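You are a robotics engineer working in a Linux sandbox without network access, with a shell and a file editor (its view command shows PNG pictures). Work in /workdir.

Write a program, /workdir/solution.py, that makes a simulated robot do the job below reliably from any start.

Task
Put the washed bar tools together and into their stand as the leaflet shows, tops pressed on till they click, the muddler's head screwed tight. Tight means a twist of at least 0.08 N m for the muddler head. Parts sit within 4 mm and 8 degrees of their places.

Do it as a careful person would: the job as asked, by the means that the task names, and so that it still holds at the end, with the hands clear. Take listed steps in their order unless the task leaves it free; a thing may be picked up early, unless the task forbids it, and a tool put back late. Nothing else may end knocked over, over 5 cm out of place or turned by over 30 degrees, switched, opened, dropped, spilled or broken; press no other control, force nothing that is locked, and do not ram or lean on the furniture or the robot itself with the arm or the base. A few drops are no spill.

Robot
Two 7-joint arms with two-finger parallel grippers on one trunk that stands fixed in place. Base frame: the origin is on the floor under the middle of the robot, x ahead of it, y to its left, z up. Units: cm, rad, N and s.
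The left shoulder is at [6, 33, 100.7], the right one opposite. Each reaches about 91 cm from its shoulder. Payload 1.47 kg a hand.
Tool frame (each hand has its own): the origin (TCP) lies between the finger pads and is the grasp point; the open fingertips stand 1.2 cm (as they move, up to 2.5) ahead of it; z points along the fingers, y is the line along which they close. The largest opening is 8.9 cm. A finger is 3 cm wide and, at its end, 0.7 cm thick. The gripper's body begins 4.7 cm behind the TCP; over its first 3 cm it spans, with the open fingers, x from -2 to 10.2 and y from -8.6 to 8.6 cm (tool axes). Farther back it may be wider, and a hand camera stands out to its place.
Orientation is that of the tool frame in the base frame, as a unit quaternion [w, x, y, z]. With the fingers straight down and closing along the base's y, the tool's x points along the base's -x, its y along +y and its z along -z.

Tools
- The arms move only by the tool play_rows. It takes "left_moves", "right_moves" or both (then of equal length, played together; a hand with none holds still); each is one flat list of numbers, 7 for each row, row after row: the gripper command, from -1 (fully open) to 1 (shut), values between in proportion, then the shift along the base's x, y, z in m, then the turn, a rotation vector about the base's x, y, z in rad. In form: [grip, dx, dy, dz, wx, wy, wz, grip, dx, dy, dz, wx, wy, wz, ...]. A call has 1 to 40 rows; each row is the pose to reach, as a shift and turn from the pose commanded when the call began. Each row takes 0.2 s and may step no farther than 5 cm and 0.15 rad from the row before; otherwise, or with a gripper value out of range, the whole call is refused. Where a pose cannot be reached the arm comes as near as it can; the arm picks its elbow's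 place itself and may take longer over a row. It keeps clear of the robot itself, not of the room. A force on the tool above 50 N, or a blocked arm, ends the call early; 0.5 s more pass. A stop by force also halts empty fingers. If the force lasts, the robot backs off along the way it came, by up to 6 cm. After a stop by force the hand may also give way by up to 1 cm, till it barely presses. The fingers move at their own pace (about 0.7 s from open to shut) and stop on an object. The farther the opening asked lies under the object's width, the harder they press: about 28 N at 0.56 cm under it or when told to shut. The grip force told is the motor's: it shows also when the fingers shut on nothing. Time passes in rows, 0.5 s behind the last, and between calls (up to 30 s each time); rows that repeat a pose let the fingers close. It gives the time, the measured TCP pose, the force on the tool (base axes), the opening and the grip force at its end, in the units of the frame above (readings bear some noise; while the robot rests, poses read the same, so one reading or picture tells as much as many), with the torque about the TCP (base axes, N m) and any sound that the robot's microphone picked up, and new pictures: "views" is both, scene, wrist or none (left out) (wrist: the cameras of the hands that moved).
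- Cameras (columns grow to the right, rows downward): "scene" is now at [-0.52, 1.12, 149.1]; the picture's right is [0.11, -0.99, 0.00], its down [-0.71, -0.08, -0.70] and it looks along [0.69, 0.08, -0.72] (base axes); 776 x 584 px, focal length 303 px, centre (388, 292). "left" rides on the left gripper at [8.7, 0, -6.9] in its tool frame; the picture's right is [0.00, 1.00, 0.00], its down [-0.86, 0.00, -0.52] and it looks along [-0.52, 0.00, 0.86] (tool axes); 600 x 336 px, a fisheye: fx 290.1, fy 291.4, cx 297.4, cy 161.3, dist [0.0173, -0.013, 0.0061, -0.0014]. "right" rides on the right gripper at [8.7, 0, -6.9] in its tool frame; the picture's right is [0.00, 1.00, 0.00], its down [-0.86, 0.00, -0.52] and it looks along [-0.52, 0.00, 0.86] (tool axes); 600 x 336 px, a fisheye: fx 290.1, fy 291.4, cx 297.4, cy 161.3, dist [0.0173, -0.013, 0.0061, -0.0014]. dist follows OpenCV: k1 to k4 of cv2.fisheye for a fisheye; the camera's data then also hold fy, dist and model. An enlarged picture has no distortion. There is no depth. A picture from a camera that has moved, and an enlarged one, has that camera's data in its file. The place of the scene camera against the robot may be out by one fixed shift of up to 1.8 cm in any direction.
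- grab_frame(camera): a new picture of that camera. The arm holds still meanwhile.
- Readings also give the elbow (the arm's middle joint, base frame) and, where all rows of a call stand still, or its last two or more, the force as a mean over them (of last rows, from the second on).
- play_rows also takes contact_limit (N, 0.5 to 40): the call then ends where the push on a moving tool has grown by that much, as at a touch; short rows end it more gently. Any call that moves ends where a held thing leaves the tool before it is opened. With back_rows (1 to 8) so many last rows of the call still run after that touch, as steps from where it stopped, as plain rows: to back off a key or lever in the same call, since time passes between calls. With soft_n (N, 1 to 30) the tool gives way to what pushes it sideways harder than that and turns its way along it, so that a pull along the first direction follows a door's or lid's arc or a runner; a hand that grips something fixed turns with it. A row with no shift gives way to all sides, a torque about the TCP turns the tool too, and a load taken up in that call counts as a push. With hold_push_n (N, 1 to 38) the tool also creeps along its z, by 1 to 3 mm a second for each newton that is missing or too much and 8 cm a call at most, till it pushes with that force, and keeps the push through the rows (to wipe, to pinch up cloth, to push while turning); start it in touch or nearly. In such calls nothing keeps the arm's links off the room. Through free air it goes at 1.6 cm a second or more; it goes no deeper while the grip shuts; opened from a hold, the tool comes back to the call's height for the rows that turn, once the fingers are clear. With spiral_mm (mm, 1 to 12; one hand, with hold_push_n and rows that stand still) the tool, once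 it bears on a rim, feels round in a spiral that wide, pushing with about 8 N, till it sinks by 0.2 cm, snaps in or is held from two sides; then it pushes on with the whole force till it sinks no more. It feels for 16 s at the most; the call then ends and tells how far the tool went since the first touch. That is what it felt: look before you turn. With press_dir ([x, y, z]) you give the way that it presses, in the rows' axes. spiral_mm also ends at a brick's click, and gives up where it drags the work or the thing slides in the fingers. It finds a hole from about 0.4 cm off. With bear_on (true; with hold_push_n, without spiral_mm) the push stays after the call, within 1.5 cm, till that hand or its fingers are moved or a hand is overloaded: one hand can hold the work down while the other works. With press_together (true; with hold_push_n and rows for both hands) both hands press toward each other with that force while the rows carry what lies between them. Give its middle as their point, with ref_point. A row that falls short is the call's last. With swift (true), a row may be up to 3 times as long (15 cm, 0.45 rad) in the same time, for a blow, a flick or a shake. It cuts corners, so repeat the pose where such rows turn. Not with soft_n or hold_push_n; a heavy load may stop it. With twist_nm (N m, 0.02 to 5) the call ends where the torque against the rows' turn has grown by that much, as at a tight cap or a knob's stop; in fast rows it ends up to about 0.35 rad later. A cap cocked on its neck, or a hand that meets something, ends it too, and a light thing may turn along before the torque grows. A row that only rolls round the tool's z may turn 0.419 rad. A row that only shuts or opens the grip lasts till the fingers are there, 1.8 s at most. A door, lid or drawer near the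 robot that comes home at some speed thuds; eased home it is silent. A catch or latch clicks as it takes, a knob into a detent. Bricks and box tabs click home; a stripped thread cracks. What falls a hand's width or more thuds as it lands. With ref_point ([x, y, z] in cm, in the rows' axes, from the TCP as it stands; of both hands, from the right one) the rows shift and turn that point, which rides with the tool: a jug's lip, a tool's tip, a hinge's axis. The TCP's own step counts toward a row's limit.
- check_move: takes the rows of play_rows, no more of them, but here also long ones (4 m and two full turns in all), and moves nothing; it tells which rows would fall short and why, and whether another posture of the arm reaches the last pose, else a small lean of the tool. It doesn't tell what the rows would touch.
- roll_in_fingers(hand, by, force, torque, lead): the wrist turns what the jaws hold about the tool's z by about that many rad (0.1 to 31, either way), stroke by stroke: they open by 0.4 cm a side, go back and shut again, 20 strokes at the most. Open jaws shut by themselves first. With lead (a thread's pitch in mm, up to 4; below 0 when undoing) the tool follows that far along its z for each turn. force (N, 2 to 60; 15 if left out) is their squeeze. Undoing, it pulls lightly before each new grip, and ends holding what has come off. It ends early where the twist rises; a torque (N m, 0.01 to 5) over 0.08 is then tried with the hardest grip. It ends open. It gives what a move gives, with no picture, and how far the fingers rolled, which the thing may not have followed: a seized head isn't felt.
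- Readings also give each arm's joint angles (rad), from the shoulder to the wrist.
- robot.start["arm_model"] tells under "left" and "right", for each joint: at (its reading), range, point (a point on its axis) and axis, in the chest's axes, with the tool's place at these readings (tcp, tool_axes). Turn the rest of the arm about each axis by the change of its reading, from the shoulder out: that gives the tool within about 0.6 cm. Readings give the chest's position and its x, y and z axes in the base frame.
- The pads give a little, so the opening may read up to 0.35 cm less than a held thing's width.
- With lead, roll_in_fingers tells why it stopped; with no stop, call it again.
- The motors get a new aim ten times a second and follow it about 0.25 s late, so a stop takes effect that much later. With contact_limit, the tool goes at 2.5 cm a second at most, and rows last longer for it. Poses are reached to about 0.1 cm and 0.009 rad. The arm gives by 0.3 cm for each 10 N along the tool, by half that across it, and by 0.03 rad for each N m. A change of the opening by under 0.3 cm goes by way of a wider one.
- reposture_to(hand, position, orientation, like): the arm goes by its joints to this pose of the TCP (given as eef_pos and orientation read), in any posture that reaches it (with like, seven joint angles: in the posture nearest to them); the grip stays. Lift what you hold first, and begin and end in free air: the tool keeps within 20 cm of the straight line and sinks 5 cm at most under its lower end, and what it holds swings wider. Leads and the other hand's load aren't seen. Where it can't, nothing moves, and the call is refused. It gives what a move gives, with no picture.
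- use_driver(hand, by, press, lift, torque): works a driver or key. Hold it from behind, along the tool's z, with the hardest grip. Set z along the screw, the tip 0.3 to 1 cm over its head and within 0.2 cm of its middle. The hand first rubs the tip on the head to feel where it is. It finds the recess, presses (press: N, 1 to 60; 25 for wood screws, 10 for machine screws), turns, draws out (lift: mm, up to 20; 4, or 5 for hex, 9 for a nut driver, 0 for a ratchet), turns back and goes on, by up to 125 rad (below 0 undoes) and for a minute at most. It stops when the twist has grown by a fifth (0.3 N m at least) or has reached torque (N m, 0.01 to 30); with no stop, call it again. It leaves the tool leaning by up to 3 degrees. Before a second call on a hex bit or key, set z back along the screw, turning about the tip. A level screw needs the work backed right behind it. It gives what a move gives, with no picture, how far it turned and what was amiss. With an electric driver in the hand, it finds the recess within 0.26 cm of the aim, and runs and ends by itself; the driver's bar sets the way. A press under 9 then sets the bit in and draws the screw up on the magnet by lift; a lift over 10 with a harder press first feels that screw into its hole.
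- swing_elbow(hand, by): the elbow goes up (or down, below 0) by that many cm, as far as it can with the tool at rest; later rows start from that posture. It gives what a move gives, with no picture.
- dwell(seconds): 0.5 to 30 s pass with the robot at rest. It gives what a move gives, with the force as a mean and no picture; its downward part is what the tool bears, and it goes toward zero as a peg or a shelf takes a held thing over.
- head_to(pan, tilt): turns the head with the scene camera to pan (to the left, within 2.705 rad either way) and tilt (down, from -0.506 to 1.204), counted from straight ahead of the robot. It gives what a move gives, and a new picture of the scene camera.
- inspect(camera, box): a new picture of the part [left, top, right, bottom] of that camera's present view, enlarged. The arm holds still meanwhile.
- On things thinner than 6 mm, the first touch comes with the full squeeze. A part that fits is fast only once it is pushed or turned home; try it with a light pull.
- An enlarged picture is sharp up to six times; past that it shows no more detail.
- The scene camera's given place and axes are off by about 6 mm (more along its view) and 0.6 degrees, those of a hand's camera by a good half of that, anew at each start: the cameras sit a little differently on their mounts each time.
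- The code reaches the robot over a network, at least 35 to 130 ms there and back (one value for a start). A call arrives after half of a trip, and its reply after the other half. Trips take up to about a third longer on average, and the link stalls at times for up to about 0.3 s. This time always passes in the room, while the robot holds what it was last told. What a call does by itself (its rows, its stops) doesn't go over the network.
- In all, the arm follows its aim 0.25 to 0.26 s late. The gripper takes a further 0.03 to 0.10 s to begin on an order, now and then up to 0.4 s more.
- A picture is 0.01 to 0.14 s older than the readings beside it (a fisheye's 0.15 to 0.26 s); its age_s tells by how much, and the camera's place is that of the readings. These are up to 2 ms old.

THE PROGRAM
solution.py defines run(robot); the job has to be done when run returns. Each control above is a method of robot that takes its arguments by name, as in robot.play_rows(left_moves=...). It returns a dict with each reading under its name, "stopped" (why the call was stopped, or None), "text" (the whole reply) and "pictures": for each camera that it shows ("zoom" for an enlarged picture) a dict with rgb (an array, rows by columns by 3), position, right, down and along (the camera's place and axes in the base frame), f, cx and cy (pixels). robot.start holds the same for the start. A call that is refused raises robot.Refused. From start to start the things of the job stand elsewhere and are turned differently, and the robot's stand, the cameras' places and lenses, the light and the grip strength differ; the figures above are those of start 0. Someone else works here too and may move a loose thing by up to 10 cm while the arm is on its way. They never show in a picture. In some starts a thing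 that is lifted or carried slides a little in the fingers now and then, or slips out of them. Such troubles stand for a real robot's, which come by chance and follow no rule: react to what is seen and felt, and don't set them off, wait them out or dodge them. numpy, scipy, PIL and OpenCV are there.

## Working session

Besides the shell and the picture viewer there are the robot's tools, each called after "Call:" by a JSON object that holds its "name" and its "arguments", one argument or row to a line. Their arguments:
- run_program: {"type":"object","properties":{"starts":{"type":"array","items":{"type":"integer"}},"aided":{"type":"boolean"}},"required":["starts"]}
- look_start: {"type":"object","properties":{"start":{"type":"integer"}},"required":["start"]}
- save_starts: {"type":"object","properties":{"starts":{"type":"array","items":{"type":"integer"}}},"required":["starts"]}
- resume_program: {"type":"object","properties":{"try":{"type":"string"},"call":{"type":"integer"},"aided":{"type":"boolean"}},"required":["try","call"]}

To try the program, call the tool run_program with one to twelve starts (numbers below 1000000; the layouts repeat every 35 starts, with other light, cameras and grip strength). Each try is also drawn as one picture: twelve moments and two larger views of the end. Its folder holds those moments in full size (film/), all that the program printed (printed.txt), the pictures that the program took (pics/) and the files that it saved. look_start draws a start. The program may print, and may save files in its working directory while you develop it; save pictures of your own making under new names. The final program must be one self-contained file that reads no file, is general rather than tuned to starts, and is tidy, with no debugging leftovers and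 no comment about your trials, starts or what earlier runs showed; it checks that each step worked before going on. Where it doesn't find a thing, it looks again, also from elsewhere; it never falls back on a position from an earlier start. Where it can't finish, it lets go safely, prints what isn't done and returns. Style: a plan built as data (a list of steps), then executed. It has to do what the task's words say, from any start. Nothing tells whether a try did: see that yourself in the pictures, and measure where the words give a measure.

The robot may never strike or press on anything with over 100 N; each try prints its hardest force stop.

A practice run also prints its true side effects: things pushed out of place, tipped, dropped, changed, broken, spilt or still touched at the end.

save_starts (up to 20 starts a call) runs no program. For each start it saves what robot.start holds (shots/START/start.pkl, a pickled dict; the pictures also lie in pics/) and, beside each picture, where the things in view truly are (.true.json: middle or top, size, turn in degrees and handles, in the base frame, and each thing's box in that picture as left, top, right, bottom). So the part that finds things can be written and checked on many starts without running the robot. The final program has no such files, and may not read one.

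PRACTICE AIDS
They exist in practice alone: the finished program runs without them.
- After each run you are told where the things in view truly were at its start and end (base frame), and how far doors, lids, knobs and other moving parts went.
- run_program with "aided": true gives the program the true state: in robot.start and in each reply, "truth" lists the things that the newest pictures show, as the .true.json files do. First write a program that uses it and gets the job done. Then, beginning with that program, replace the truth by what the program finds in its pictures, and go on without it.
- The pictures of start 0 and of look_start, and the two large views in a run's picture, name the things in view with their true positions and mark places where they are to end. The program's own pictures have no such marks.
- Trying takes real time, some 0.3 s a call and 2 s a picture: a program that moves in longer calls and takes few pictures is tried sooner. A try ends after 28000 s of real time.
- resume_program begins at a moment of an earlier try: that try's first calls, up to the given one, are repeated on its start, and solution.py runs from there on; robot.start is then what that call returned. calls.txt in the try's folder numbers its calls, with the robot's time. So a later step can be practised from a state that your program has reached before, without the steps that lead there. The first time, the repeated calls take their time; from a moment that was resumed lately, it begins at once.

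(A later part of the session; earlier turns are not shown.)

Call:
{"name": "run_program", "arguments": {
  "starts": [0,1,2,4,5,9,13,15],
  "aided": true
}}

```text
start 0: the program ran to its end; ended at 1135 s after 718 calls; force stops 0; side effects: none; picture: runs/013_start0/film.png
truly, at the start (base frame, cm): brass shaker body middle [74.8, 28.6, 84.9], turned -86.0 degrees; bitters bottle middle [57.2, 33.4, 84.8], turned -75.0 degrees; wooden muddler handle middle [54.1, 17.4, 86.9], turned -72.0 degrees; large thimble measure middle [55.3, 1.9, 83.3], turned 49.0 degrees; small thimble measure middle [57.1, 9.2, 82.7], turned 44.0 degrees; brass stirrer middle [70.5, -18.2, 89.9], turned -98.0 degrees; brass stirrer middle [69.6, -25.2, 89.9], turned -98.0 degrees; cocktail pick middle [65.1, -17.6, 85.1], turned -98.0 degrees; cocktail pick middle [59.7, -16.8, 85.1], turned -98.0 degrees; cocktail pick middle [64.1, -24.5, 85.1], turned -98.0 degrees; cocktail pick middle [58.8, -23.8, 85.1], turned -98.0 degrees; julep strainer middle [76.0, -22.5, 87.6], turned -98.0 degrees; lemon reamer middle [53.3, -5.9, 86.3], turned -1.0 degrees; brass strainer top middle [66.2, 27.8, 82.5], turned 175.0 degrees; brass shaker cap middle [55.3, 22.9, 81.0], turned 91.0 degrees; muddler head middle [58.6, -8.3, 81.3], turned 62.0 degrees
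truly, at the end (base frame, cm): brass shaker body middle [74.6, 14.0, 85.7], turned -98.0 degrees; bitters bottle middle [71.1, 6.7, 85.6], turned -82.0 degrees; wooden muddler handle middle [71.1, 0.3, 87.7], turned -70.0 degrees; large thimble measure middle [66.1, 15.0, 84.1], turned 46.0 degrees; small thimble measure middle [65.4, 9.8, 83.5], turned 122.0 degrees; brass stirrer middle [77.2, 0.1, 90.1], turned -91.0 degrees; brass stirrer middle [77.3, -5.5, 90.1], turned -89.0 degrees; cocktail pick middle [64.9, -2.6, 85.3], turned -98.0 degrees; cocktail pick middle [64.9, 4.7, 85.3], turned -79.0 degrees; cocktail pick middle [65.1, -6.0, 85.3], turned -169.0 degrees; cocktail pick middle [64.8, 1.2, 85.3], turned -120.0 degrees; julep strainer middle [77.1, 6.8, 87.8], turned -90.0 degrees; lemon reamer middle [71.2, -5.5, 87.1], turned -8.0 degrees; brass strainer top middle [74.6, 14.0, 92.3], turned 164.0 degrees; brass shaker cap middle [74.6, 14.0, 94.5], turned 132.0 degrees; muddler head middle [71.1, 0.3, 94.7], turned 89.0 degrees
#673 pick 3: the pick 3 is not where it was
#718 all done

start 1: the program ran to its end; ended at 3141 s after 2025 calls; force stops 0; side effects: none; picture: runs/013_start1/film.png
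truly, at the start (base frame, cm): brass shaker body middle [69.1, 34.4, 84.9], turned 173.0 degrees; bitters bottle middle [49.5, 30.7, 84.8], turned 89.0 degrees; wooden muddler handle middle [65.3, 22.2, 86.9], turned -55.0 degrees; large thimble measure middle [44.3, 1.1, 83.3], turned 146.0 degrees; small thimble measure middle [67.8, -28.0, 82.7], turned -16.0 degrees; brass stirrer middle [60.5, -14.0, 89.9], turned -92.0 degrees; brass stirrer middle [60.2, -21.0, 89.9], turned -92.0 degrees; cocktail pick middle [55.0, -13.8, 85.1], turned -92.0 degrees; cocktail pick middle [49.6, -13.6, 85.1], turned -92.0 degrees; cocktail pick middle [54.7, -20.8, 85.1], turned -92.0 degrees; cocktail pick middle [49.3, -20.6, 85.1], turned -92.0 degrees; julep strainer middle [66.3, -17.7, 87.6], turned -92.0 degrees; lemon reamer middle [49.4, -28.0, 86.3], turned -127.0 degrees; brass strainer top middle [58.5, 30.3, 82.5], turned -130.0 degrees; brass shaker cap middle [46.5, 13.2, 81.0], turned 132.0 degrees; muddler head middle [53.7, 38.7, 81.3], turned -145.0 degrees
truly, at the end (base frame, cm): brass shaker body middle [73.5, 41.9, 82.6], turned 153.0 degrees; bitters bottle middle [61.2, 6.8, 85.6], turned 67.0 degrees; wooden muddler handle middle [61.1, 0.4, 87.7], turned -107.0 degrees; large thimble measure middle [55.9, 15.0, 84.1], turned 165.0 degrees; small thimble measure middle [55.4, 9.7, 83.5], turned 35.0 degrees; brass stirrer middle [67.2, -0.1, 90.1], turned -90.0 degrees; brass stirrer middle [67.2, -5.5, 90.1], turned -91.0 degrees; cocktail pick middle [54.9, -2.3, 85.3], turned -95.0 degrees; cocktail pick middle [55.2, 4.9, 85.3], turned -77.0 degrees; cocktail pick middle [55.1, -6.1, 85.3], turned -16.0 degrees; cocktail pick middle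 [54.8, 1.1, 85.3], turned -99.0 degrees; julep strainer middle [67.2, 6.8, 87.8], turned -90.0 degrees; lemon reamer middle [61.2, -5.4, 87.1], turned -107.0 degrees; brass strainer top middle [58.5, 30.3, 82.5], turned -130.0 degrees; brass shaker cap middle [46.5, 13.2, 81.0], turned 132.0 degrees; muddler head middle [61.1, 0.4, 94.7], turned 115.0 degrees
#65 body: the body left the fingers
#97 body: the body is not in sight
#127 body: the body is not in sight
#157 body: the body is not in sight
#187 body: the body is not in sight
#217 top: the body is not in its place
#247 top: the body is not in its place
#277 top: the body is not in its place
#307 top: the body is not in its place
#337 top: the body is not in its place
#367 cap: the top is not in its place
#397 cap: the top is not in its place
#427 cap: the top is not in its place
#457 cap: the top is not in its place
#487 cap: the top is not in its place
#1533 body: the body is not in sight
#1563 body: the body is not in sight
#1593 body: the body is not in sight
#1623 body: the body is not in sight
#1653 body: the body is not in sight
#1683 top: the body is not in its place
#1713 top: the body is not in its place
#1743 top: the body is not in its place
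#1773 top: the body is not in its place
#1803 top: the body is not in its place
#1833 cap: the top is not in its place
#1863 cap: the top is not in its place
#1893 cap: the top is not in its place
#1923 cap: the top is not in its place
#1953 cap: the top is not in its place
#2025 not done: put body, press_on top, press_on cap

start 2: the program ran to its end; ended at 1118 s after 717 calls; force stops 0; side effects: none; picture: runs/013_start2/film.png
truly, at the start (base frame, cm): brass shaker body middle [73.4, 35.6, 84.9], turned -123.0 degrees; bitters bottle middle [82.1, 39.9, 84.8], turned 151.0 degrees; wooden muddler handle middle [59.8, 23.3, 86.9], turned -79.0 degrees; large thimble measure middle [66.3, 26.2, 83.3], turned -35.0 degrees; small thimble measure middle [60.6, 29.3, 82.7], turned 26.0 degrees; brass stirrer middle [66.6, -15.1, 89.9], turned -93.0 degrees; brass stirrer middle [66.2, -22.1, 89.9], turned -93.0 degrees; cocktail pick middle [61.1, -14.9, 85.1], turned -93.0 degrees; cocktail pick middle [55.7, -14.6, 85.1], turned -93.0 degrees; cocktail pick middle [60.8, -21.9, 85.1], turned -93.0 degrees; cocktail pick middle [55.4, -21.6, 85.1], turned -93.0 degrees; julep strainer middle [72.4, -18.9, 87.6], turned -93.0 degrees; lemon reamer middle [61.2, -30.2, 86.3], turned -103.0 degrees; brass strainer top middle [50.3, 39.2, 82.5], turned -56.0 degrees; brass shaker cap middle [50.8, 16.9, 81.0], turned -110.0 degrees; muddler head middle [50.9, 10.3, 81.3], turned -42.0 degrees
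truly, at the end (base frame, cm): brass shaker body middle [69.6, 14.0, 85.7], turned -143.0 degrees; bitters bottle middle [66.3, 6.9, 85.6], turned 134.0 degrees; wooden muddler handle middle [66.1, 0.6, 87.7], turned -89.0 degrees; large thimble measure middle [61.0, 15.1, 84.1], turned -47.0 degrees; small thimble measure middle [60.4, 9.9, 83.5], turned 82.0 degrees; brass stirrer middle [72.2, 0.1, 90.1], turned -90.0 degrees; brass stirrer middle [72.2, -5.3, 90.1], turned -89.0 degrees; cocktail pick middle [60.0, -2.5, 85.3], turned -32.0 degrees; cocktail pick middle [60.2, 5.0, 85.3], turned -80.0 degrees; cocktail pick middle [60.1, -6.0, 85.3], turned -15.0 degrees; cocktail pick middle [59.9, 1.4, 85.3], turned -101.0 degrees; julep strainer middle [72.1, 6.9, 87.8], turned -90.0 degrees; lemon reamer middle [66.2, -5.4, 87.1], turned -82.0 degrees; brass strainer top middle [69.6, 14.0, 92.3], turned -80.0 degrees; brass shaker cap middle [69.6, 14.0, 94.5], turned -107.0 degrees; muddler head middle [66.1, 0.6, 94.7], turned -44.0 degrees
#117 cap: no longer in place: red syrup
#717 all done

start 4: the program ran to its end; ended at 1178 s after 757 calls; force stops 0; side effects: none; picture: runs/013_start4/film.png
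truly, at the start (base frame, cm): brass shaker body middle [74.5, 14.0, 84.9], turned -12.0 degrees; bitters bottle middle [90.0, 25.0, 84.8], turned -139.0 degrees; wooden muddler handle middle [58.9, 11.2, 86.9], turned -94.0 degrees; large thimble measure middle [58.3, -7.9, 83.3], turned -138.0 degrees; small thimble measure middle [66.0, 26.9, 82.7], turned -75.0 degrees; brass stirrer middle [69.9, -26.4, 89.9], turned -91.0 degrees; brass stirrer middle [69.8, -33.4, 89.9], turned -91.0 degrees; cocktail pick middle [64.4, -26.4, 85.1], turned -91.0 degrees; cocktail pick middle [59.0, -26.3, 85.1], turned -91.0 degrees; cocktail pick middle [64.3, -33.4, 85.1], turned -91.0 degrees; cocktail pick middle [58.9, -33.3, 85.1], turned -91.0 degrees; julep strainer middle [75.8, -30.0, 87.6], turned -91.0 degrees; lemon reamer middle [66.6, -40.7, 86.3], turned 100.0 degrees; brass strainer top middle [60.4, 18.7, 82.5], turned -60.0 degrees; brass shaker cap middle [56.7, 6.4, 81.0], turned 94.0 degrees; muddler head middle [55.0, 29.3, 81.3], turned 160.0 degrees
truly, at the end (base frame, cm): brass shaker body middle [74.5, 4.1, 85.7], turned -21.0 degrees; bitters bottle middle [71.3, -3.2, 85.6], turned -148.0 degrees; wooden muddler handle middle [71.1, -9.5, 87.7], turned -149.0 degrees; large thimble measure middle [66.1, 4.9, 84.1], turned -124.0 degrees; small thimble measure middle [65.4, -0.2, 83.5], turned -62.0 degrees; brass stirrer middle [77.2, -9.9, 90.1], turned -92.0 degrees; brass stirrer middle [77.2, -15.4, 90.1], turned -94.0 degrees; cocktail pick middle [65.0, -12.5, 85.3], turned -32.0 degrees; cocktail pick middle [64.9, -5.3, 85.3], turned -70.0 degrees; cocktail pick middle [65.1, -15.8, 85.3], turned -146.0 degrees; cocktail pick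 middle [65.1, -8.6, 85.3], turned -138.0 degrees; julep strainer middle [77.3, -3.2, 87.8], turned -90.0 degrees; lemon reamer middle [71.3, -15.5, 87.1], turned 121.0 degrees; brass strainer top middle [74.5, 4.1, 92.3], turned -56.0 degrees; brass shaker cap middle [74.5, 4.1, 94.5], turned 18.0 degrees; muddler head middle [71.1, -9.5, 94.7], turned 101.0 degrees
#757 all done

start 5: the program ran to its end; ended at 1404 s after 953 calls; force stops 0; side effects: none; picture: runs/013_start5/film.png
truly, at the start (base frame, cm): brass shaker body middle [74.2, 25.9, 84.9], turned -58.0 degrees; bitters bottle middle [55.0, 17.2, 84.8], turned 73.0 degrees; wooden muddler handle middle [56.3, 23.3, 86.9], turned -110.0 degrees; large thimble measure middle [54.4, 1.2, 83.3], turned 88.0 degrees; small thimble measure middle [55.4, -8.3, 82.7], turned 10.0 degrees; brass stirrer middle [72.2, -14.0, 89.9], turned -90.0 degrees; brass stirrer middle [72.2, -21.0, 89.9], turned -90.0 degrees; cocktail pick middle [66.7, -14.1, 85.1], turned -90.0 degrees; cocktail pick middle [61.3, -14.1, 85.1], turned -90.0 degrees; cocktail pick middle [66.7, -21.1, 85.1], turned -90.0 degrees; cocktail pick middle [61.3, -21.1, 85.1], turned -90.0 degrees; julep strainer middle [78.2, -17.5, 87.6], turned -90.0 degrees; lemon reamer middle [55.9, -29.2, 86.3], turned -28.0 degrees; brass strainer top middle [59.8, 33.7, 82.5], turned -106.0 degrees; brass shaker cap middle [85.4, 43.2, 81.0], turned 102.0 degrees; muddler head middle [56.2, 7.8, 81.3], turned 135.0 degrees
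truly, at the end (base frame, cm): brass shaker body middle [74.5, 14.0, 85.7], turned -65.0 degrees; bitters bottle middle [71.2, 6.9, 85.6], turned 84.0 degrees; wooden muddler handle middle [71.1, 0.6, 87.7], turned -112.0 degrees; large thimble measure middle [66.1, 15.1, 84.1], turned 129.0 degrees; small thimble measure middle [65.5, 9.7, 83.5], turned 102.0 degrees; brass stirrer middle [77.2, 0.1, 90.1], turned -91.0 degrees; brass stirrer middle [77.1, -5.3, 90.1], turned -89.0 degrees; cocktail pick middle [65.2, -2.2, 85.3], turned -95.0 degrees; cocktail pick middle [65.2, 5.0, 85.3], turned -72.0 degrees; cocktail pick middle [65.1, -6.1, 85.3], turned -14.0 degrees; cocktail pick middle [64.9, 1.2, 85.3], turned -96.0 degrees; julep strainer middle [77.3, 6.9, 87.8], turned -90.0 degrees; lemon reamer middle [71.2, -5.3, 87.1], turned -10.0 degrees; brass strainer top middle [74.5, 14.0, 92.3], turned -119.0 degrees; brass shaker cap middle [74.5, 14.0, 94.5], turned 82.0 degrees; muddler head middle [71.1, 0.6, 94.7], turned 179.0 degrees
#535 head: the large thimble does not go in
#749 large thimble: the large thimble is not where it was
#953 all done

start 9: the program ran to its end; ended at 3298 s after 1940 calls; force stops 0; side effects: none; picture: runs/013_start9/film.png
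truly, at the start (base frame, cm): brass shaker body middle [66.5, 37.6, 84.9], turned -174.0 degrees; bitters bottle middle [67.1, 28.2, 84.8], turned -100.0 degrees; wooden muddler handle middle [60.7, 21.3, 86.9], turned -103.0 degrees; large thimble measure middle [53.4, 2.3, 83.3], turned -19.0 degrees; small thimble measure middle [59.8, -29.3, 82.7], turned -90.0 degrees; brass stirrer middle [65.3, -12.2, 89.9], turned -88.0 degrees; brass stirrer middle [65.6, -19.2, 89.9], turned -88.0 degrees; cocktail pick middle [59.9, -12.5, 85.1], turned -88.0 degrees; cocktail pick middle [54.5, -12.8, 85.1], turned -88.0 degrees; cocktail pick middle [60.1, -19.5, 85.1], turned -88.0 degrees; cocktail pick middle [54.7, -19.8, 85.1], turned -88.0 degrees; julep strainer middle [71.5, -15.5, 87.6], turned -88.0 degrees; lemon reamer middle [71.2, -29.7, 86.3], turned 92.0 degrees; brass strainer top middle [51.5, 25.6, 82.5], turned 81.0 degrees; brass shaker cap middle [50.1, 38.4, 81.0], turned -66.0 degrees; muddler head middle [52.8, 14.6, 81.3], turned 123.0 degrees
truly, at the end (base frame, cm): brass shaker body middle [69.6, 14.1, 85.7], turned 120.0 degrees; bitters bottle middle [66.1, 6.9, 85.6], turned -105.0 degrees; wooden muddler handle middle [66.1, 0.3, 87.7], turned -106.0 degrees; large thimble measure middle [60.9, 15.0, 84.1], turned -4.0 degrees; small thimble measure middle [60.3, 9.8, 83.5], turned -47.0 degrees; brass stirrer middle [72.2, -0.1, 90.1], turned -89.0 degrees; brass stirrer middle [72.2, -5.3, 90.1], turned -91.0 degrees; cocktail pick middle [59.9, -2.5, 85.3], turned -35.0 degrees; cocktail pick middle [59.8, 4.6, 85.3], turned -75.0 degrees; cocktail pick middle [60.1, -5.8, 85.3], turned -84.0 degrees; cocktail pick middle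 [59.9, 1.3, 85.3], turned -158.0 degrees; julep strainer middle [72.3, 6.8, 87.8], turned -94.0 degrees; lemon reamer middle [66.1, -5.4, 87.1], turned 114.0 degrees; brass strainer top middle [69.6, 14.1, 92.3], turned 74.0 degrees; brass shaker cap middle [69.6, 14.1, 94.5], turned -90.0 degrees; muddler head middle [66.1, 0.3, 94.7], turned 96.0 degrees
#55 body: no longer in place: red syrup
#394 head: no longer in place: small thimble
#406 head: the head is not where it was
#852 pick 4: the pick 4 does not go in
#991 pick 4: the pick 4 does not go in
#1017 pick 4: no longer in place: stand
#1025 pick 4: no longer in place: stand
#1033 pick 4: no longer in place: stand
#1079 top: the top is not in sight
#1109 top: the top is not in sight
#1139 top: the top is not in sight
#1169 top: the top is not in sight
#1199 top: the top is not in sight
#1229 cap: the top is not in its place
#1259 cap: the top is not in its place
#1289 cap: the top is not in its place
#1319 cap: the top is not in its place
#1349 cap: the top is not in its place
#1379 reamer: the reamer is not in sight
#1409 reamer: the reamer is not in sight
#1439 reamer: the reamer is not in sight
#1469 reamer: the reamer is not in sight
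#1499 reamer: the reamer is not in sight
#1529 large thimble: no grip on the large thimble keeps clear of the other things
#1559 large thimble: no grip on the large thimble keeps clear of the other things
#1589 large thimble: no grip on the large thimble keeps clear of the other things
#1619 large thimble: no grip on the large thimble keeps clear of the other things
#1649 large thimble: no grip on the large thimble keeps clear of the other things
#1683 pick 4: no longer in place: stand
#1719 pick 4: no longer in place: stand
#1755 pick 4: no longer in place: stand
#1791 pick 4: no longer in place: stand
#1863 pick 4: there is no clear way on with the pick 4
#1863 there is no clear way on with the pick 4
#1940 not done: press_on top, press_on cap, put reamer, put large thimble, put pick 4

start 13: the program ran to its end; ended at 1177 s after 742 calls; force stops 0; side effects: none; picture: runs/013_start13/film.png
truly, at the start (base frame, cm): brass shaker body middle [57.1, 14.8, 84.9], turned 5.0 degrees; bitters bottle middle [56.6, -8.5, 84.8], turned 89.0 degrees; wooden muddler handle middle [70.5, 15.8, 86.9], turned -83.0 degrees; large thimble measure middle [57.3, 6.6, 83.3], turned 171.0 degrees; small thimble measure middle [69.4, -39.0, 82.7], turned -20.0 degrees; brass stirrer middle [72.1, -24.9, 89.9], turned -89.0 degrees; brass stirrer middle [72.2, -31.9, 89.9], turned -89.0 degrees; cocktail pick middle [66.6, -25.1, 85.1], turned -89.0 degrees; cocktail pick middle [61.2, -25.3, 85.1], turned -89.0 degrees; cocktail pick middle [66.8, -32.1, 85.1], turned -89.0 degrees; cocktail pick middle [61.4, -32.3, 85.1], turned -89.0 degrees; julep strainer middle [78.2, -28.3, 87.6], turned -89.0 degrees; lemon reamer middle [56.9, -17.9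, 86.3], turned -84.0 degrees; brass strainer top middle [56.4, 27.8, 82.5], turned 21.0 degrees; brass shaker cap middle [76.3, 16.6, 81.0], turned 26.0 degrees; muddler head middle [54.4, -1.9, 81.3], turned -152.0 degrees
truly, at the end (base frame, cm): brass shaker body middle [74.7, 3.9, 85.7], turned -10.0 degrees; bitters bottle middle [71.2, -3.4, 85.6], turned 58.0 degrees; wooden muddler handle middle [71.1, -9.7, 87.7], turned -130.0 degrees; large thimble measure middle [66.0, 4.9, 84.1], turned 173.0 degrees; small thimble measure middle [65.3, -0.2, 83.5], turned 14.0 degrees; brass stirrer middle [77.2, -9.9, 90.1], turned -90.0 degrees; brass stirrer middle [77.2, -15.5, 90.1], turned -91.0 degrees; cocktail pick middle [65.1, -12.5, 85.3], turned -73.0 degrees; cocktail pick middle [64.9, -5.4, 85.3], turned -70.0 degrees; cocktail pick middle [65.1, -16.2, 85.3], turned 5.0 degrees; cocktail pick middle [64.9, -8.7, 85.3], turned -138.0 degrees; julep strainer middle [77.2, -3.2, 87.8], turned -91.0 degrees; lemon reamer middle [71.2, -15.4, 87.1], turned -85.0 degrees; brass strainer top middle [74.7, 3.9, 92.3], turned -11.0 degrees; brass shaker cap middle [74.7, 3.9, 94.5], turned 17.0 degrees; muddler head middle [71.1, -9.7, 94.7], turned -165.0 degrees
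#59 body: the body is not where it was
#742 all done

start 15: the program ran to its end; ended at 1151 s after 733 calls; force stops 0; side effects: none; picture: runs/013_start15/film.png
truly, at the start (base frame, cm): brass shaker body middle [58.0, 26.2, 84.9], turned -92.0 degrees; bitters bottle middle [66.5, 37.8, 84.8], turned -111.0 degrees; wooden muddler handle middle [51.0, 23.2, 86.9], turned -89.0 degrees; large thimble measure middle [42.3, -4.2, 83.3], turned -92.0 degrees; small thimble measure middle [39.5, 14.4, 82.7], turned 56.0 degrees; brass stirrer middle [55.7, -13.2, 89.9], turned -96.0 degrees; brass stirrer middle [55.1, -20.2, 89.9], turned -96.0 degrees; cocktail pick middle [50.3, -12.8, 85.1], turned -96.0 degrees; cocktail pick middle [44.9, -12.3, 85.1], turned -96.0 degrees; cocktail pick middle [49.6, -19.8, 85.1], turned -96.0 degrees; cocktail pick middle [44.2, -19.2, 85.1], turned -96.0 degrees; julep strainer middle [61.4, -17.3, 87.6], turned -96.0 degrees; lemon reamer middle [58.6, -27.5, 86.3], turned 127.0 degrees; brass strainer top middle [55.6, 35.9, 82.5], turned -53.0 degrees; brass shaker cap middle [40.3, 26.4, 81.0], turned -122.0 degrees; muddler head middle [48.1, 35.9, 81.3], turned -168.0 degrees
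truly, at the end (base frame, cm): brass shaker body middle [59.6, 13.8, 85.7], turned -28.0 degrees; bitters bottle middle [56.1, 6.7, 85.6], turned -128.0 degrees; wooden muddler handle middle [56.1, 0.5, 87.7], turned -101.0 degrees; large thimble measure middle [51.0, 14.9, 84.1], turned -68.0 degrees; small thimble measure middle [50.4, 9.8, 83.5], turned 163.0 degrees; brass stirrer middle [62.2, 0.0, 90.1], turned -91.0 degrees; brass stirrer middle [62.3, -5.5, 90.1], turned -89.0 degrees; cocktail pick middle [49.9, -2.6, 85.3], turned -84.0 degrees; cocktail pick middle [49.8, 4.7, 85.3], turned -83.0 degrees; cocktail pick middle [50.2, -6.0, 85.3], turned -112.0 degrees; cocktail pick middle [49.9, 1.3, 85.3], turned -166.0 degrees; julep strainer middle [62.3, 6.7, 87.8], turned -90.0 degrees; lemon reamer middle [56.2, -5.4, 87.1], turned 151.0 degrees; brass strainer top middle [59.6, 13.8, 92.3], turned -120.0 degrees; brass shaker cap middle [59.6, 13.8, 94.5], turned -130.0 degrees; muddler head middle [56.1, 0.5, 94.7], turned 148.0 degrees
#733 all done
```

```bash
cd /workdir; for s in 0 1 2 4 5 9 13 15; do tail -1 runs/013_start$s/trace.txt; done; sed -n 28,50p runs/013_start1/trace.txt | cut -c1-250; du -sh runs; df -h . | tail -1
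```

```text
#718 t1135 real time 2380 s cpu 170 s mem 295 MB
#2025 t3141 real time 5771 s cpu 721 s mem 344 MB
#717 t1118 real time 2403 s cpu 180 s mem 301 MB
#757 t1178 real time 2492 s cpu 172 s mem 284 MB
#953 t1404 real time 2923 s cpu 206 s mem 288 MB
#1940 t3298 real time 6025 s cpu 910 s mem 392 MB
#742 t1177 real time 2430 s cpu 183 s mem 297 MB
#733 t1151 real time 2410 s cpu 162 s mem 290 MB
#51 t65 ===== put body
#51 t65 transfer body left p30 h1 r1.6 o7.4 -> left p30 h-3 r1.6 o7.4 (1s)
#58 t105 confirm body [69.18 34.38 80.00] tilt 0.0 yaw 0 score 0.97 TRUE d[ 0.08 -0.02  0.  ] yaw 263.0 {'tilt': 0} stand [61.24  6.79] (4s)
#63 t112 close_on body gap 5.61 of 5.64 F[0.1 0.7 0.3] (3s)
#65 t116    play_rows left {} [] stopped in row 8 (left hand): the held thing left the tool; the commanded pose is now the  [61.62, 29.7, 95.84] F [0.4, -0.1, 0.6] T [0.02, 0.01, 0.02] g 0.02
#65 t116 PRINT body: the body left the fingers
#69 t121 identify [('body', 'None', False)] (2s)
#83 t139 identify [('body', 'None', False)] (4s)
#97 t159 identify [('body', 'None', False)] (9s)
#97 t159 ===== put body
#97 t159 PRINT body: the body is not in sight
#99 t159 identify [('body', 'None', False)] (2s)
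#113 t188 identify [('body', 'None', False)] (8s)
#127 t209 identify [('body', 'None', False)] (8s)
#127 t209 ===== put body
#127 t209 PRINT body: the body is not in sight
#129 t209 identify [('body', 'None', False)] (2s)
#143 t237 identify [('body', 'None', False)] (4s)
#157 t258 identify [('body', 'None', False)] (7s)
#157 t258 ===== put body
#157 t258 PRINT body: the body is not in sight
#159 t258 identify [('body', 'None', False)] (4s)
#173 t284 identify [('body', 'None', False)] (4s)
1.5G	runs
/dev/vda        252G  3.0G   79G   4% /
```

View /workdir/runs/013_start0/film.png

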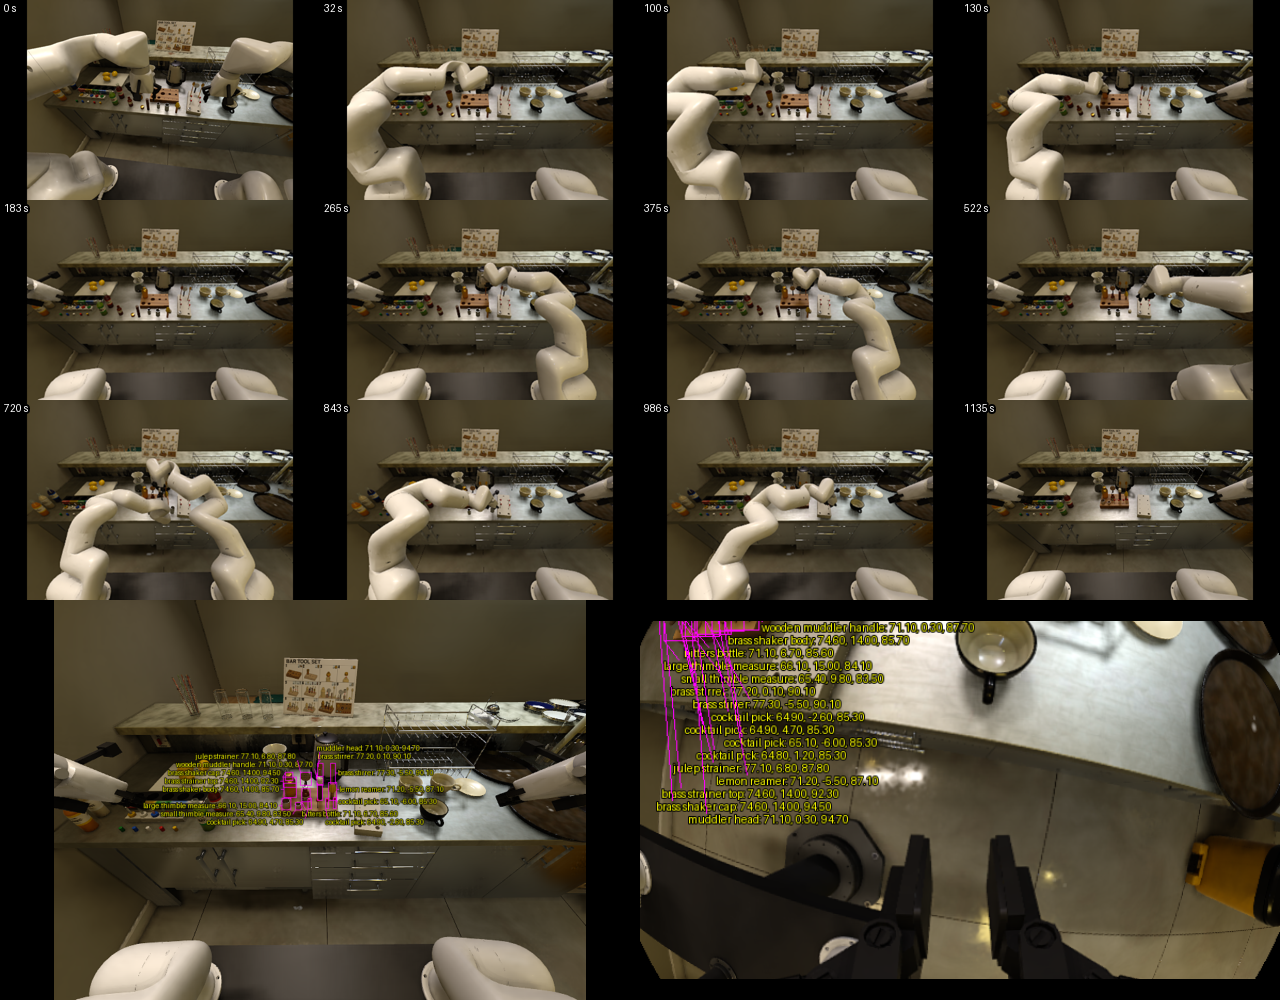

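```bash
cd /workdir; awk '/===== screw/{f=1} f' runs/013_start5/trace.txt | head -75 | sed 's/the force on the tool changed by as much as was asked; the//' | cut -c1-230
```

```text
#396 t613 ===== screw head
#396 t613 screwing NONE (0s)
#396 t613 screwing left p88 h-0 r1.0 o3.4 arc 0 | right p22 h49 r0.9 o4.5 arc 80 (5s)
#396 t613 transfer large thimble left p30 h-33 r1.6 o5.2 -> left p30 h-26 r1.6 o5.2 (0s)
#403 t633 confirm large thimble [54.39 1.23 80.00] tilt 0.0 yaw 0 score 0.92 TRUE d[-0.01  0.03  0.  ] yaw 178.0 {'tilt': 0} stand [71.18  6.81] (4s)
#408 t639 close_on large thimble gap 3.41 of 3.40 F[-0.5  0.  -0.2] (2s)
#416 t646 in hand large thimble [54.48 9.69 80.56] tilt 3.4 yaw 8 moved [ 0.18 -0.14 -0.59] score 0.64 n8 TRUE d[-0.18  0.12  0.56] yaw 200.0 {'tilt': 1}
#426 t656    play_rows left {'contact_limit': 3} [] stopped in row 3 (left hand):  c [53.97, 9.87, 88.06] F [-0.3, 0.9, 1.8] T [0.03, -0.05, 0.0] g 3.28
#426 t656 lower large thimble False short 0.50 off [ 0.06 -0.03] (2s)
#431 t659 in hand large thimble [54.35 9.65 81.01] tilt 1.6 yaw 8 moved [ 0.2  -0.08  0.  ] score 0.63 n8 TRUE d[-0.12  0.1   0.51] yaw 200.0 {'tilt': 1}
#438 t666    play_rows left {'contact_limit': 3} [] stopped in row 3 (left hand):  c [53.89, 9.87, 88.08] F [-0.5, 0.6, 1.1] T [0.0, -0.03, 0.03] g 3.28
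#438 t666 lower large thimble False short 0.52 off [ 0.05 -0.02] (3s)
#443 t670 in hand large thimble [54.23 9.74 81.05] tilt 0.3 yaw 8 moved [ 0.06 -0.07 -0.  ] score 0.66 n2 TRUE d[-0.05  0.05  0.55] yaw 200.0 {'tilt': 2}
#450 t676    play_rows left {'contact_limit': 3} [] stopped in row 3 (left hand):  c [53.99, 9.88, 88.11] F [-0.3, 0.6, 1.5] T [0.01, 0.01, -0.03] g 3.28
#450 t676 lower large thimble False short 0.54 off [0.15 0.  ] (2s)
#455 t680 in hand large thimble [54.05 9.96 80.93] tilt 1.2 yaw 8 moved [-0.03  0.05 -0.  ] score 0.65 n2 TRUE d[0.01 0.02 0.53] yaw 200.0 {'tilt': 3}
#462 t686    play_rows left {'contact_limit': 3} [] stopped in row 3 (left hand):  c [53.64, 9.85, 88.07] F [-1.4, 0.2, 1.6] T [0.02, 0.11, 0.02] g 3.28
#462 t686 lower large thimble False short 0.51 off [-0.07 -0.11] (3s)
#467 t690 in hand large thimble [54.15 9.81 81.03] tilt 0.3 yaw 8 moved [ 0.03 -0.03 -0.  ] score 0.69 n2 TRUE d[-0.06  0.02  0.43] yaw 200.0 {'tilt': 1}
#474 t697    play_rows left {'contact_limit': 3} [] stopped in row 3 (left hand):  c [53.66, 9.98, 88.09] F [-0.1, -0.8, 1.7] T [-0.08, -0.07, 0.04] g 3.28
#474 t697 lower large thimble False short 0.52 off [-0.12  0.11] (3s)
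#479 t700 in hand large thimble [54.18 9.76 81.00] tilt 0.2 yaw 8 moved [-0.01 -0.01 -0.  ] score 0.68 n2 TRUE d[-0.01  0.07  0.5 ] yaw 200.0 {'tilt': 2}
#486 t707    play_rows left {'contact_limit': 3} [] stopped in row 3 (left hand):  c [53.78, 9.71, 88.09] F [-0.3, 1.2, -0.3] T [0.01, -0.04, 0.02] g 3.28
#486 t707 lower large thimble False short 0.52 off [ 0.03 -0.13] (2s)
#491 t710 in hand large thimble [54.17 9.85 80.98] tilt 0.2 yaw 8 moved [-0.04  0.01 -0.  ] score 0.70 n2 TRUE d[-0.03  0.04  0.48] yaw 200.0 {'tilt': 2}
#498 t717    play_rows left {'contact_limit': 3} [] stopped in row 3 (left hand):  c [53.98, 9.99, 88.05] F [-0.7, 0.5, 0.2] T [0.02, 0.01, 0.01] g 3.28
#498 t717 lower large thimble False short 0.49 off [0.24 0.06] (3s)
#503 t720 in hand large thimble [54.19 9.80 80.99] tilt 0.2 yaw 8 moved [ 0.   -0.04 -0.  ] score 0.71 n2 TRUE d[-0.02  0.01  0.49] yaw 200.0 {'tilt': 1}
#510 t727    play_rows left {'contact_limit': 3} [] stopped in row 3 (left hand):  c [53.63, 9.84, 88.07] F [-0.4, -0.5, 0.7] T [-0.01, -0.03, 0.02] g 3.28
#510 t727 lower large thimble False short 0.50 off [-0.17 -0.03] (2s)
#515 t730 in hand large thimble [54.24 9.84 81.04] tilt 1.1 yaw 8 moved [-0.01  0.06  0.  ] score 0.73 n2 TRUE d[-0.03 -0.01  0.44] yaw 200.0 {'tilt': 1}
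#522 t737    play_rows left {'contact_limit': 3} [] stopped in row 3 (left hand):  c [53.95, 9.86, 88.05] F [0.2, -0.5, 1.6] T [-0.05, -0.08, 0.04] g 3.28
#522 t737 lower large thimble False short 0.49 off [ 0.21 -0.16] (3s)
#527 t740 in hand large thimble [54.12 9.90 81.03] tilt 0.4 yaw 8 moved [-0.02  0.04  0.  ] score 0.72 n2 TRUE d[-0.06 -0.01  0.43] yaw 200.0 {'tilt': 1}
#534 t747    play_rows left {'contact_limit': 3} [] stopped in row 4 (left hand):  c [53.54, 10.1, 88.02] F [0.9, 0.8, 0.9] T [0.04, -0.04, 0.01] g 3.28
#534 t747 lower large thimble False short 0.46 off [-0.22  0.13] (3s)
#535 t748 PRINT head: the large thimble does not go in
#540 t752 in hand large thimble [54.35 1.12 81.03] tilt 0.4 yaw 8 moved [-0.01  0.01  0.  ] score 0.72 n2 TRUE d[-0.03  0.02  0.43] yaw 200.0 {'tilt': 1}
#547 t759    play_rows left {'contact_limit': 3} [] stopped in row 3 (left hand):  c [53.79, 1.24, 88.01] F [0.3, 0.7, 0.2] T [0.0, -0.01, 0.0] g 3.28
#547 t759 lower large thimble False short 0.46 off [-0.06 -0.09] (2s)
#552 t762 in hand large thimble [54.38 1.11 81.02] tilt 0.2 yaw 8 moved [-0.04 -0.03  0.  ] score 0.73 n2 TRUE d[-0.02  0.02  0.42] yaw 200.0 {'tilt': 0}
#559 t769    play_rows left {'contact_limit': 3} [] stopped in row 3 (left hand):  c [53.94, 1.37, 88.02] F [-0.7, -0.6, 1.5] T [-0.02, -0.06, 0.0] g 3.28
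#559 t769 lower large thimble False short 0.47 off [ 0.03 -0.02] (3s)
#564 t772 in hand large thimble [54.38 1.22 80.99] tilt 0.6 yaw 9 moved [-0.01  0.03  0.  ] score 0.71 n2 TRUE d[0.01 0.   0.39] yaw 200.0 {'tilt': 1}
#571 t779    play_rows left {'contact_limit': 3} [] stopped in row 3 (left hand):  c [54.09, 1.37, 88.01] F [-0.4, -0.2, 1.3] T [-0.05, 0.0, -0.01] g 3.28
#571 t779 lower large thimble False short 0.46 off [ 0.19 -0.  ] (3s)
#576 t783 in hand large thimble [54.39 1.25 80.93] tilt 0.4 yaw 9 moved [-0.02 -0.01  0.  ] score 0.71 n2 TRUE d[0.01 0.04 0.43] yaw 200.0 {'tilt': 1}
#583 t789    play_rows left {'contact_limit': 3} [] stopped in row 4 (left hand):  c [53.71, 1.47, 87.98] F [0.1, 0.1, 2.0] T [-0.04, 0.0, -0.02] g 3.28
#583 t789 lower large thimble False short 0.44 off [-0.17  0.07] (3s)
#588 t793 in hand large thimble [54.34 1.25 81.03] tilt 0.7 yaw 9 moved [-0.05  0.03  0.  ] score 0.70 n2 TRUE d[-0.03  0.03  0.43] yaw 200.0 {'tilt': 1}
#591 t796    play_rows left {'contact_limit': 3} [] stopped in row 3 (left hand):  c [53.92, 1.45, 87.98] F [0.0, -0.2, 0.6] T [-0.03, -0.06, -0.01] g 3.28
#591 t796 lower large thimble False short 0.44 off [-0.02  0.09] (2s)
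#596 t800 in hand large thimble [54.46 1.20 81.05] tilt 0.8 yaw 8 moved [0.02 0.03 0.  ] score 0.67 n2 TRUE d[-0.03 -0.03  0.45] yaw 200.0 {'tilt': 1}
#603 t806    play_rows left {'contact_limit': 3} [] stopped in row 3 (left hand):  c [53.92, 1.35, 87.99] F [0.0, 0.2, 1.0] T [-0.05, -0.02, 0.05] g 3.28
#603 t806 lower large thimble False short 0.45 off [ 0.07 -0.05] (3s)
#608 t810 in hand large thimble [54.24 1.20 80.58] tilt 1.8 yaw 8 moved [-0.09  0.03 -0.4 ] score 0.77 n2 TRUE d[-0.   -0.04  0.08] yaw 200.0 {'tilt': 1}
#612 t814    play_rows left {'contact_limit': 3} [] stopped in row 5 (left hand):  c [54.07, 1.53, 87.98] F [-0.4, 0.4, 1.0] T [0.01, 0.01, 0.0] g 3.28
#612 t814 lower large thimble True short 0.05 off [0.17 0.11] (3s)
#616 t817 confirm large thimble [54.59 1.25 80.00] tilt 1.3 yaw 8 score 0.93 TRUE d[-0.    0.07 -0.  ] yaw 200.0 {'tilt': 0} stand [71.18  6.81] (4s)
#620 t823 ===== screw head
#620 t823 screwing NONE (0s)
#620 t823 screwing left p88 h-0 r1.0 o3.4 arc 0 | right p22 h49 r0.9 o4.5 arc 80 (8s)
#620 t823 transfer large thimble left p30 h-33 r1.6 o5.2 -> left p30 h-26 r1.6 o5.2 (0s)
#627 t846 confirm large thimble [54.61 1.26 80.00] tilt 1.3 yaw 8 score 0.91 TRUE d[ 0.02  0.07 -0.  ] yaw 200.0 {'tilt': 0} stand [71.18  6.81] (3s)
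#632 t851 close_on large thimble gap 3.34 of 3.40 F[ 0.5  0.4 -0.1] (2s)
#638 t857 in hand large thimble [54.18 9.86 81.06] tilt 2.9 yaw 15 moved [-0.02  0.04  0.01] score 0.76 n2 TRUE d[-0.02  0.04  0.05] yaw 206.0 {'tilt': 0}
#645 t864    play_rows left {'contact_limit': 3} [] stopped in row 5 (left hand):  c [53.95, 9.97, 86.96] F [0.3, 0.0, 1.1] T [-0.01, 0.03, -0.03] g 3.34
#645 t864 lower large thimble True short 0.01 off [ 0.08 -0.01] (2s)
#649 t867 confirm large thimble [54.28 9.77 80.00] tilt 2.9 yaw 15 score 0.92 TRUE d[-0.02 -0.02 -0.  ] yaw 206.0 {'tilt': 0} stand [71.18  6.81] (3s)
#651 t873 screwing left p88 h-0 r1.0 o3.4 arc 0 | right p22 h49 r0.9 o4.5 arc 80 (8s)
#658 t901 confirm handle [71.19 0.58 80.80] tilt 0.2 yaw -1 score 0.91 TRUE d[ 0.11  0.09 -0.  ] yaw -21.0 {'tilt': 0} stand [71.14  6.88] (5s)
#663 t906 close_on handle gap 2.14 of 2.20 F[-1.5 -1.9  0.5] (2s)
#670 t918 confirm head [71.09 0.54 93.70] tilt 0.8 yaw 45 score 0.89 TRUE d[-0.02 -0.07 -0.  ] yaw -89.0 {'tilt': 0} stand [71.14  6.88] (4s)
#675 t925 close_on head gap 2.69 of 2.70 F[-0.3  1.6  0.8] (5s)
#676 t928    play_rows right {'twist_nm': 0.15} []  [71.06, 0.52, 97.35] F [-0.1, 1.5, 2.9] T [0.07, 0.02, -0.04] g 2.69
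```

```bash
cd /workdir; awk '/===== put pick 4/{f=1} f' runs/013_start9/trace.txt | head -48 | sed 's/the force on the tool changed by as much as was asked; the//' | cut -c1-230
```

```text
#740 t1191 ===== put pick 4
#740 t1191 transfer pick 4 right p41 h12 r1.6 o3.0 -> right p40 h86 r1.3 o3.0 (1s)
#747 t1204 confirm pick 4 [60.19 -19.49 80.60] tilt 1.2 yaw 2 score 0.94 TRUE d[ 0.03 -0.06 -0.  ] yaw 2.0 {'tilt': 2} stand [66.27  6.84] (3s)
#753 t1211 close_on pick 4 gap 1.16 of 1.18 F[0.1 0.3 0.2] (2s)
#759 t1221 in hand pick 4 [59.85 -6.41 85.07] tilt 0.5 yaw 78 moved [-0.03 -0.1   0.  ] score 0.71 n2 TRUE d[-0.03  0.02  0.07] yaw 75.0 {'tilt': 1}
#763 t1227    play_rows right {'contact_limit': 3} [] stopped in row 4 (right hand):   [59.65, -7.42, 93.72] F [0.6, 0.0, -0.3] T [0.01, 0.0, -0.01] g 1.16
#763 t1227 lower pick 4 False short 3.28 off [ 0.06 -0.  ] (3s)
#768 t1231 in hand pick 4 [59.56 -6.65 85.04] tilt 0.5 yaw 78 moved [-0.   -0.03  0.  ] score 0.75 n2 TRUE d[-0.01 -0.02  0.14] yaw 75.0 {'tilt': 1}
#773 t1237    play_rows right {'contact_limit': 3} [] stopped in row 4 (right hand):   [59.67, -7.51, 93.73] F [0.3, -0.1, 0.2] T [0.02, 0.01, -0.03] g 1.16
#773 t1237 lower pick 4 False short 3.29 off [ 0.06 -0.11] (3s)
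#778 t1241 in hand pick 4 [59.64 -6.54 85.01] tilt 0.3 yaw 78 moved [-0.01  0.06  0.  ] score 0.75 n2 TRUE d[0.02 0.04 0.11] yaw 75.0 {'tilt': 1}
#784 t1248    play_rows right {'contact_limit': 3} [] stopped in row 4 (right hand):   [59.72, -7.35, 93.76] F [-0.2, 0.0, 0.6] T [-0.01, -0.02, -0.02] g 1.16
#784 t1248 lower pick 4 False short 3.31 off [0.1  0.02] (3s)
#789 t1252 in hand pick 4 [59.63 -6.62 84.99] tilt 0.4 yaw 78 moved [ 0.02 -0.04  0.  ] score 0.74 n2 TRUE d[-0.04 -0.02  0.09] yaw 75.0 {'tilt': 1}
#794 t1258    play_rows right {'contact_limit': 3} [] stopped in row 5 (right hand):   [59.41, -7.48, 93.74] F [0.9, -0.2, 0.8] T [0.01, -0.03, 0.01] g 1.16
#794 t1258 lower pick 4 False short 3.30 off [-0.17 -0.07] (3s)
#799 t1262 in hand pick 4 [59.66 -6.62 85.01] tilt 0.3 yaw 78 moved [-0.02  0.02  0.  ] score 0.77 n2 TRUE d[-0.04 -0.04  0.11] yaw 75.0 {'tilt': 1}
#804 t1267    play_rows right {'contact_limit': 3} [] stopped in row 4 (right hand):   [59.79, -7.29, 93.75] F [0.4, -0.2, 0.0] T [0.02, -0.02, 0.01] g 1.16
#804 t1267 lower pick 4 False short 3.30 off [0.08 0.07] (3s)
#809 t1271 in hand pick 4 [59.67 -6.55 85.02] tilt 0.2 yaw 78 moved [-0.02  0.    0.  ] score 0.75 n2 TRUE d[-0.03  0.03  0.12] yaw 75.0 {'tilt': 1}
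#816 t1278    play_rows right {'contact_limit': 3} [] stopped in row 4 (right hand):   [59.69, -7.59, 93.74] F [0.2, 0.0, -0.6] T [-0.01, -0.01, 0.03] g 1.16
#816 t1278 lower pick 4 False short 3.30 off [ 0.06 -0.14] (2s)
#821 t1282 in hand pick 4 [59.74 -6.67 85.10] tilt 0.5 yaw 78 moved [ 0.01 -0.05  0.  ] score 0.73 n2 TRUE d[ 0.02 -0.03  0.1 ] yaw 75.0 {'tilt': 0}
#824 t1286    play_rows right {'contact_limit': 3} [] stopped in row 3 (right hand):   [59.79, -7.23, 93.74] F [0.2, -0.4, 0.3] T [0.01, 0.0, 0.0] g 1.16
#824 t1286 lower pick 4 False short 3.30 off [0.17 0.16] (3s)
#829 t1290 in hand pick 4 [59.68 -6.54 84.93] tilt 0.2 yaw 78 moved [0.01 0.03 0.  ] score 0.75 n2 TRUE d[-0.03 -0.05  0.13] yaw 75.0 {'tilt': 1}
#832 t1294    play_rows right {'contact_limit': 3} [] stopped in row 5 (right hand):   [59.56, -7.57, 93.73] F [-0.2, -0.5, 1.4] T [-0.01, 0.0, 0.02] g 1.16
#832 t1294 lower pick 4 False short 3.29 off [-0.12 -0.14] (4s)
#837 t1298 in hand pick 4 [59.73 -6.59 84.94] tilt 0.3 yaw 78 moved [0.01 0.02 0.  ] score 0.75 n2 TRUE d[0.01 0.02 0.14] yaw 75.0 {'tilt': 0}
#842 t1304    play_rows right {'contact_limit': 3} [] stopped in row 4 (right hand):   [59.71, -7.59, 93.72] F [0.0, -0.3, 0.7] T [0.01, -0.04, -0.01] g 1.16
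#842 t1304 lower pick 4 False short 3.28 off [ 0.14 -0.18] (3s)
#847 t1308 in hand pick 4 [59.63 -6.62 84.99] tilt 0.3 yaw 78 moved [0.   0.03 0.  ] score 0.82 n2 TRUE d[-0.06  0.05  0.09] yaw 75.0 {'tilt': 1}
#851 t1313    play_rows right {'contact_limit': 3} [] stopped in row 5 (right hand):   [59.49, -7.22, 93.73] F [0.0, 0.1, 0.3] T [0.04, -0.01, 0.01] g 1.16
#851 t1313 lower pick 4 False short 3.28 off [-0.15  0.14] (4s)
#852 t1315 PRINT pick 4: the pick 4 does not go in
#857 t1320 in hand pick 4 [60.17 -19.54 84.76] tilt 0.3 yaw 78 moved [-0.   -0.07 -0.  ] score 0.83 n2 TRUE d[ 0.06 -0.02  0.16] yaw 75.0 {'tilt': 0}
#864 t1331    play_rows right {'contact_limit': 3} [] stopped in row 26 (right hand):  [60.14, -20.18, 90.41] F [-0.4, 0.1, 0.9] T [0.05, 0.01, 0.01] g 1.16
#864 t1331 lower pick 4 True short 0.16 off [ 0.01 -0.05] (16s)
#868 t1334 confirm pick 4 [60.23 -19.48 80.60] tilt 1.9 yaw 78 score 0.96 TRUE d[-0.02  0.06 -0.  ] yaw 75.0 {'tilt': 2} stand [66.5   7.04] (4s)
#872 t1340 ===== put pick 4
#872 t1340 transfer pick 4 right p33 h17 r1.6 o3.0 -> right p33 h86 r1.2 o3.0 (0s)
#879 t1353 confirm pick 4 [60.16 -19.48 80.60] tilt 1.9 yaw 78 score 0.83 TRUE d[-0.06  0.07 -0.  ] yaw 75.0 {'tilt': 2} stand [66.5   7.04] (4s)
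#884 t1359 close_on pick 4 gap 1.13 of 1.18 F[-0.5  0.  -0.5] (3s)
#890 t1368 in hand pick 4 [59.68 -6.68 84.92] tilt 1.1 yaw -216 moved [-0.02 -0.08  0.  ] score 0.66 n2 TRUE d[0.   0.01 0.02] yaw 142.0 {'tilt': 0}
#895 t1374    play_rows right {'contact_limit': 3} [] stopped in row 5 (right hand):   [59.63, -7.35, 93.64] F [0.4, 0.5, 0.2] T [-0.02, 0.01, -0.01] g 1.13
#895 t1374 lower pick 4 False short 3.21 off [-0.01 -0.03] (4s)
#900 t1378 in hand pick 4 [59.62 -6.60 85.05] tilt 0.6 yaw -216 moved [0.01 0.08 0.  ] score 0.73 n2 TRUE d[0.01 0.05 0.05] yaw 142.0 {'tilt': 1}
#905 t1384    play_rows right {'contact_limit': 3} [] stopped in row 5 (right hand):   [59.69, -7.25, 93.65] F [-0.6, 0.7, -0.2] T [-0.02, -0.02, -0.01] g 1.13
```

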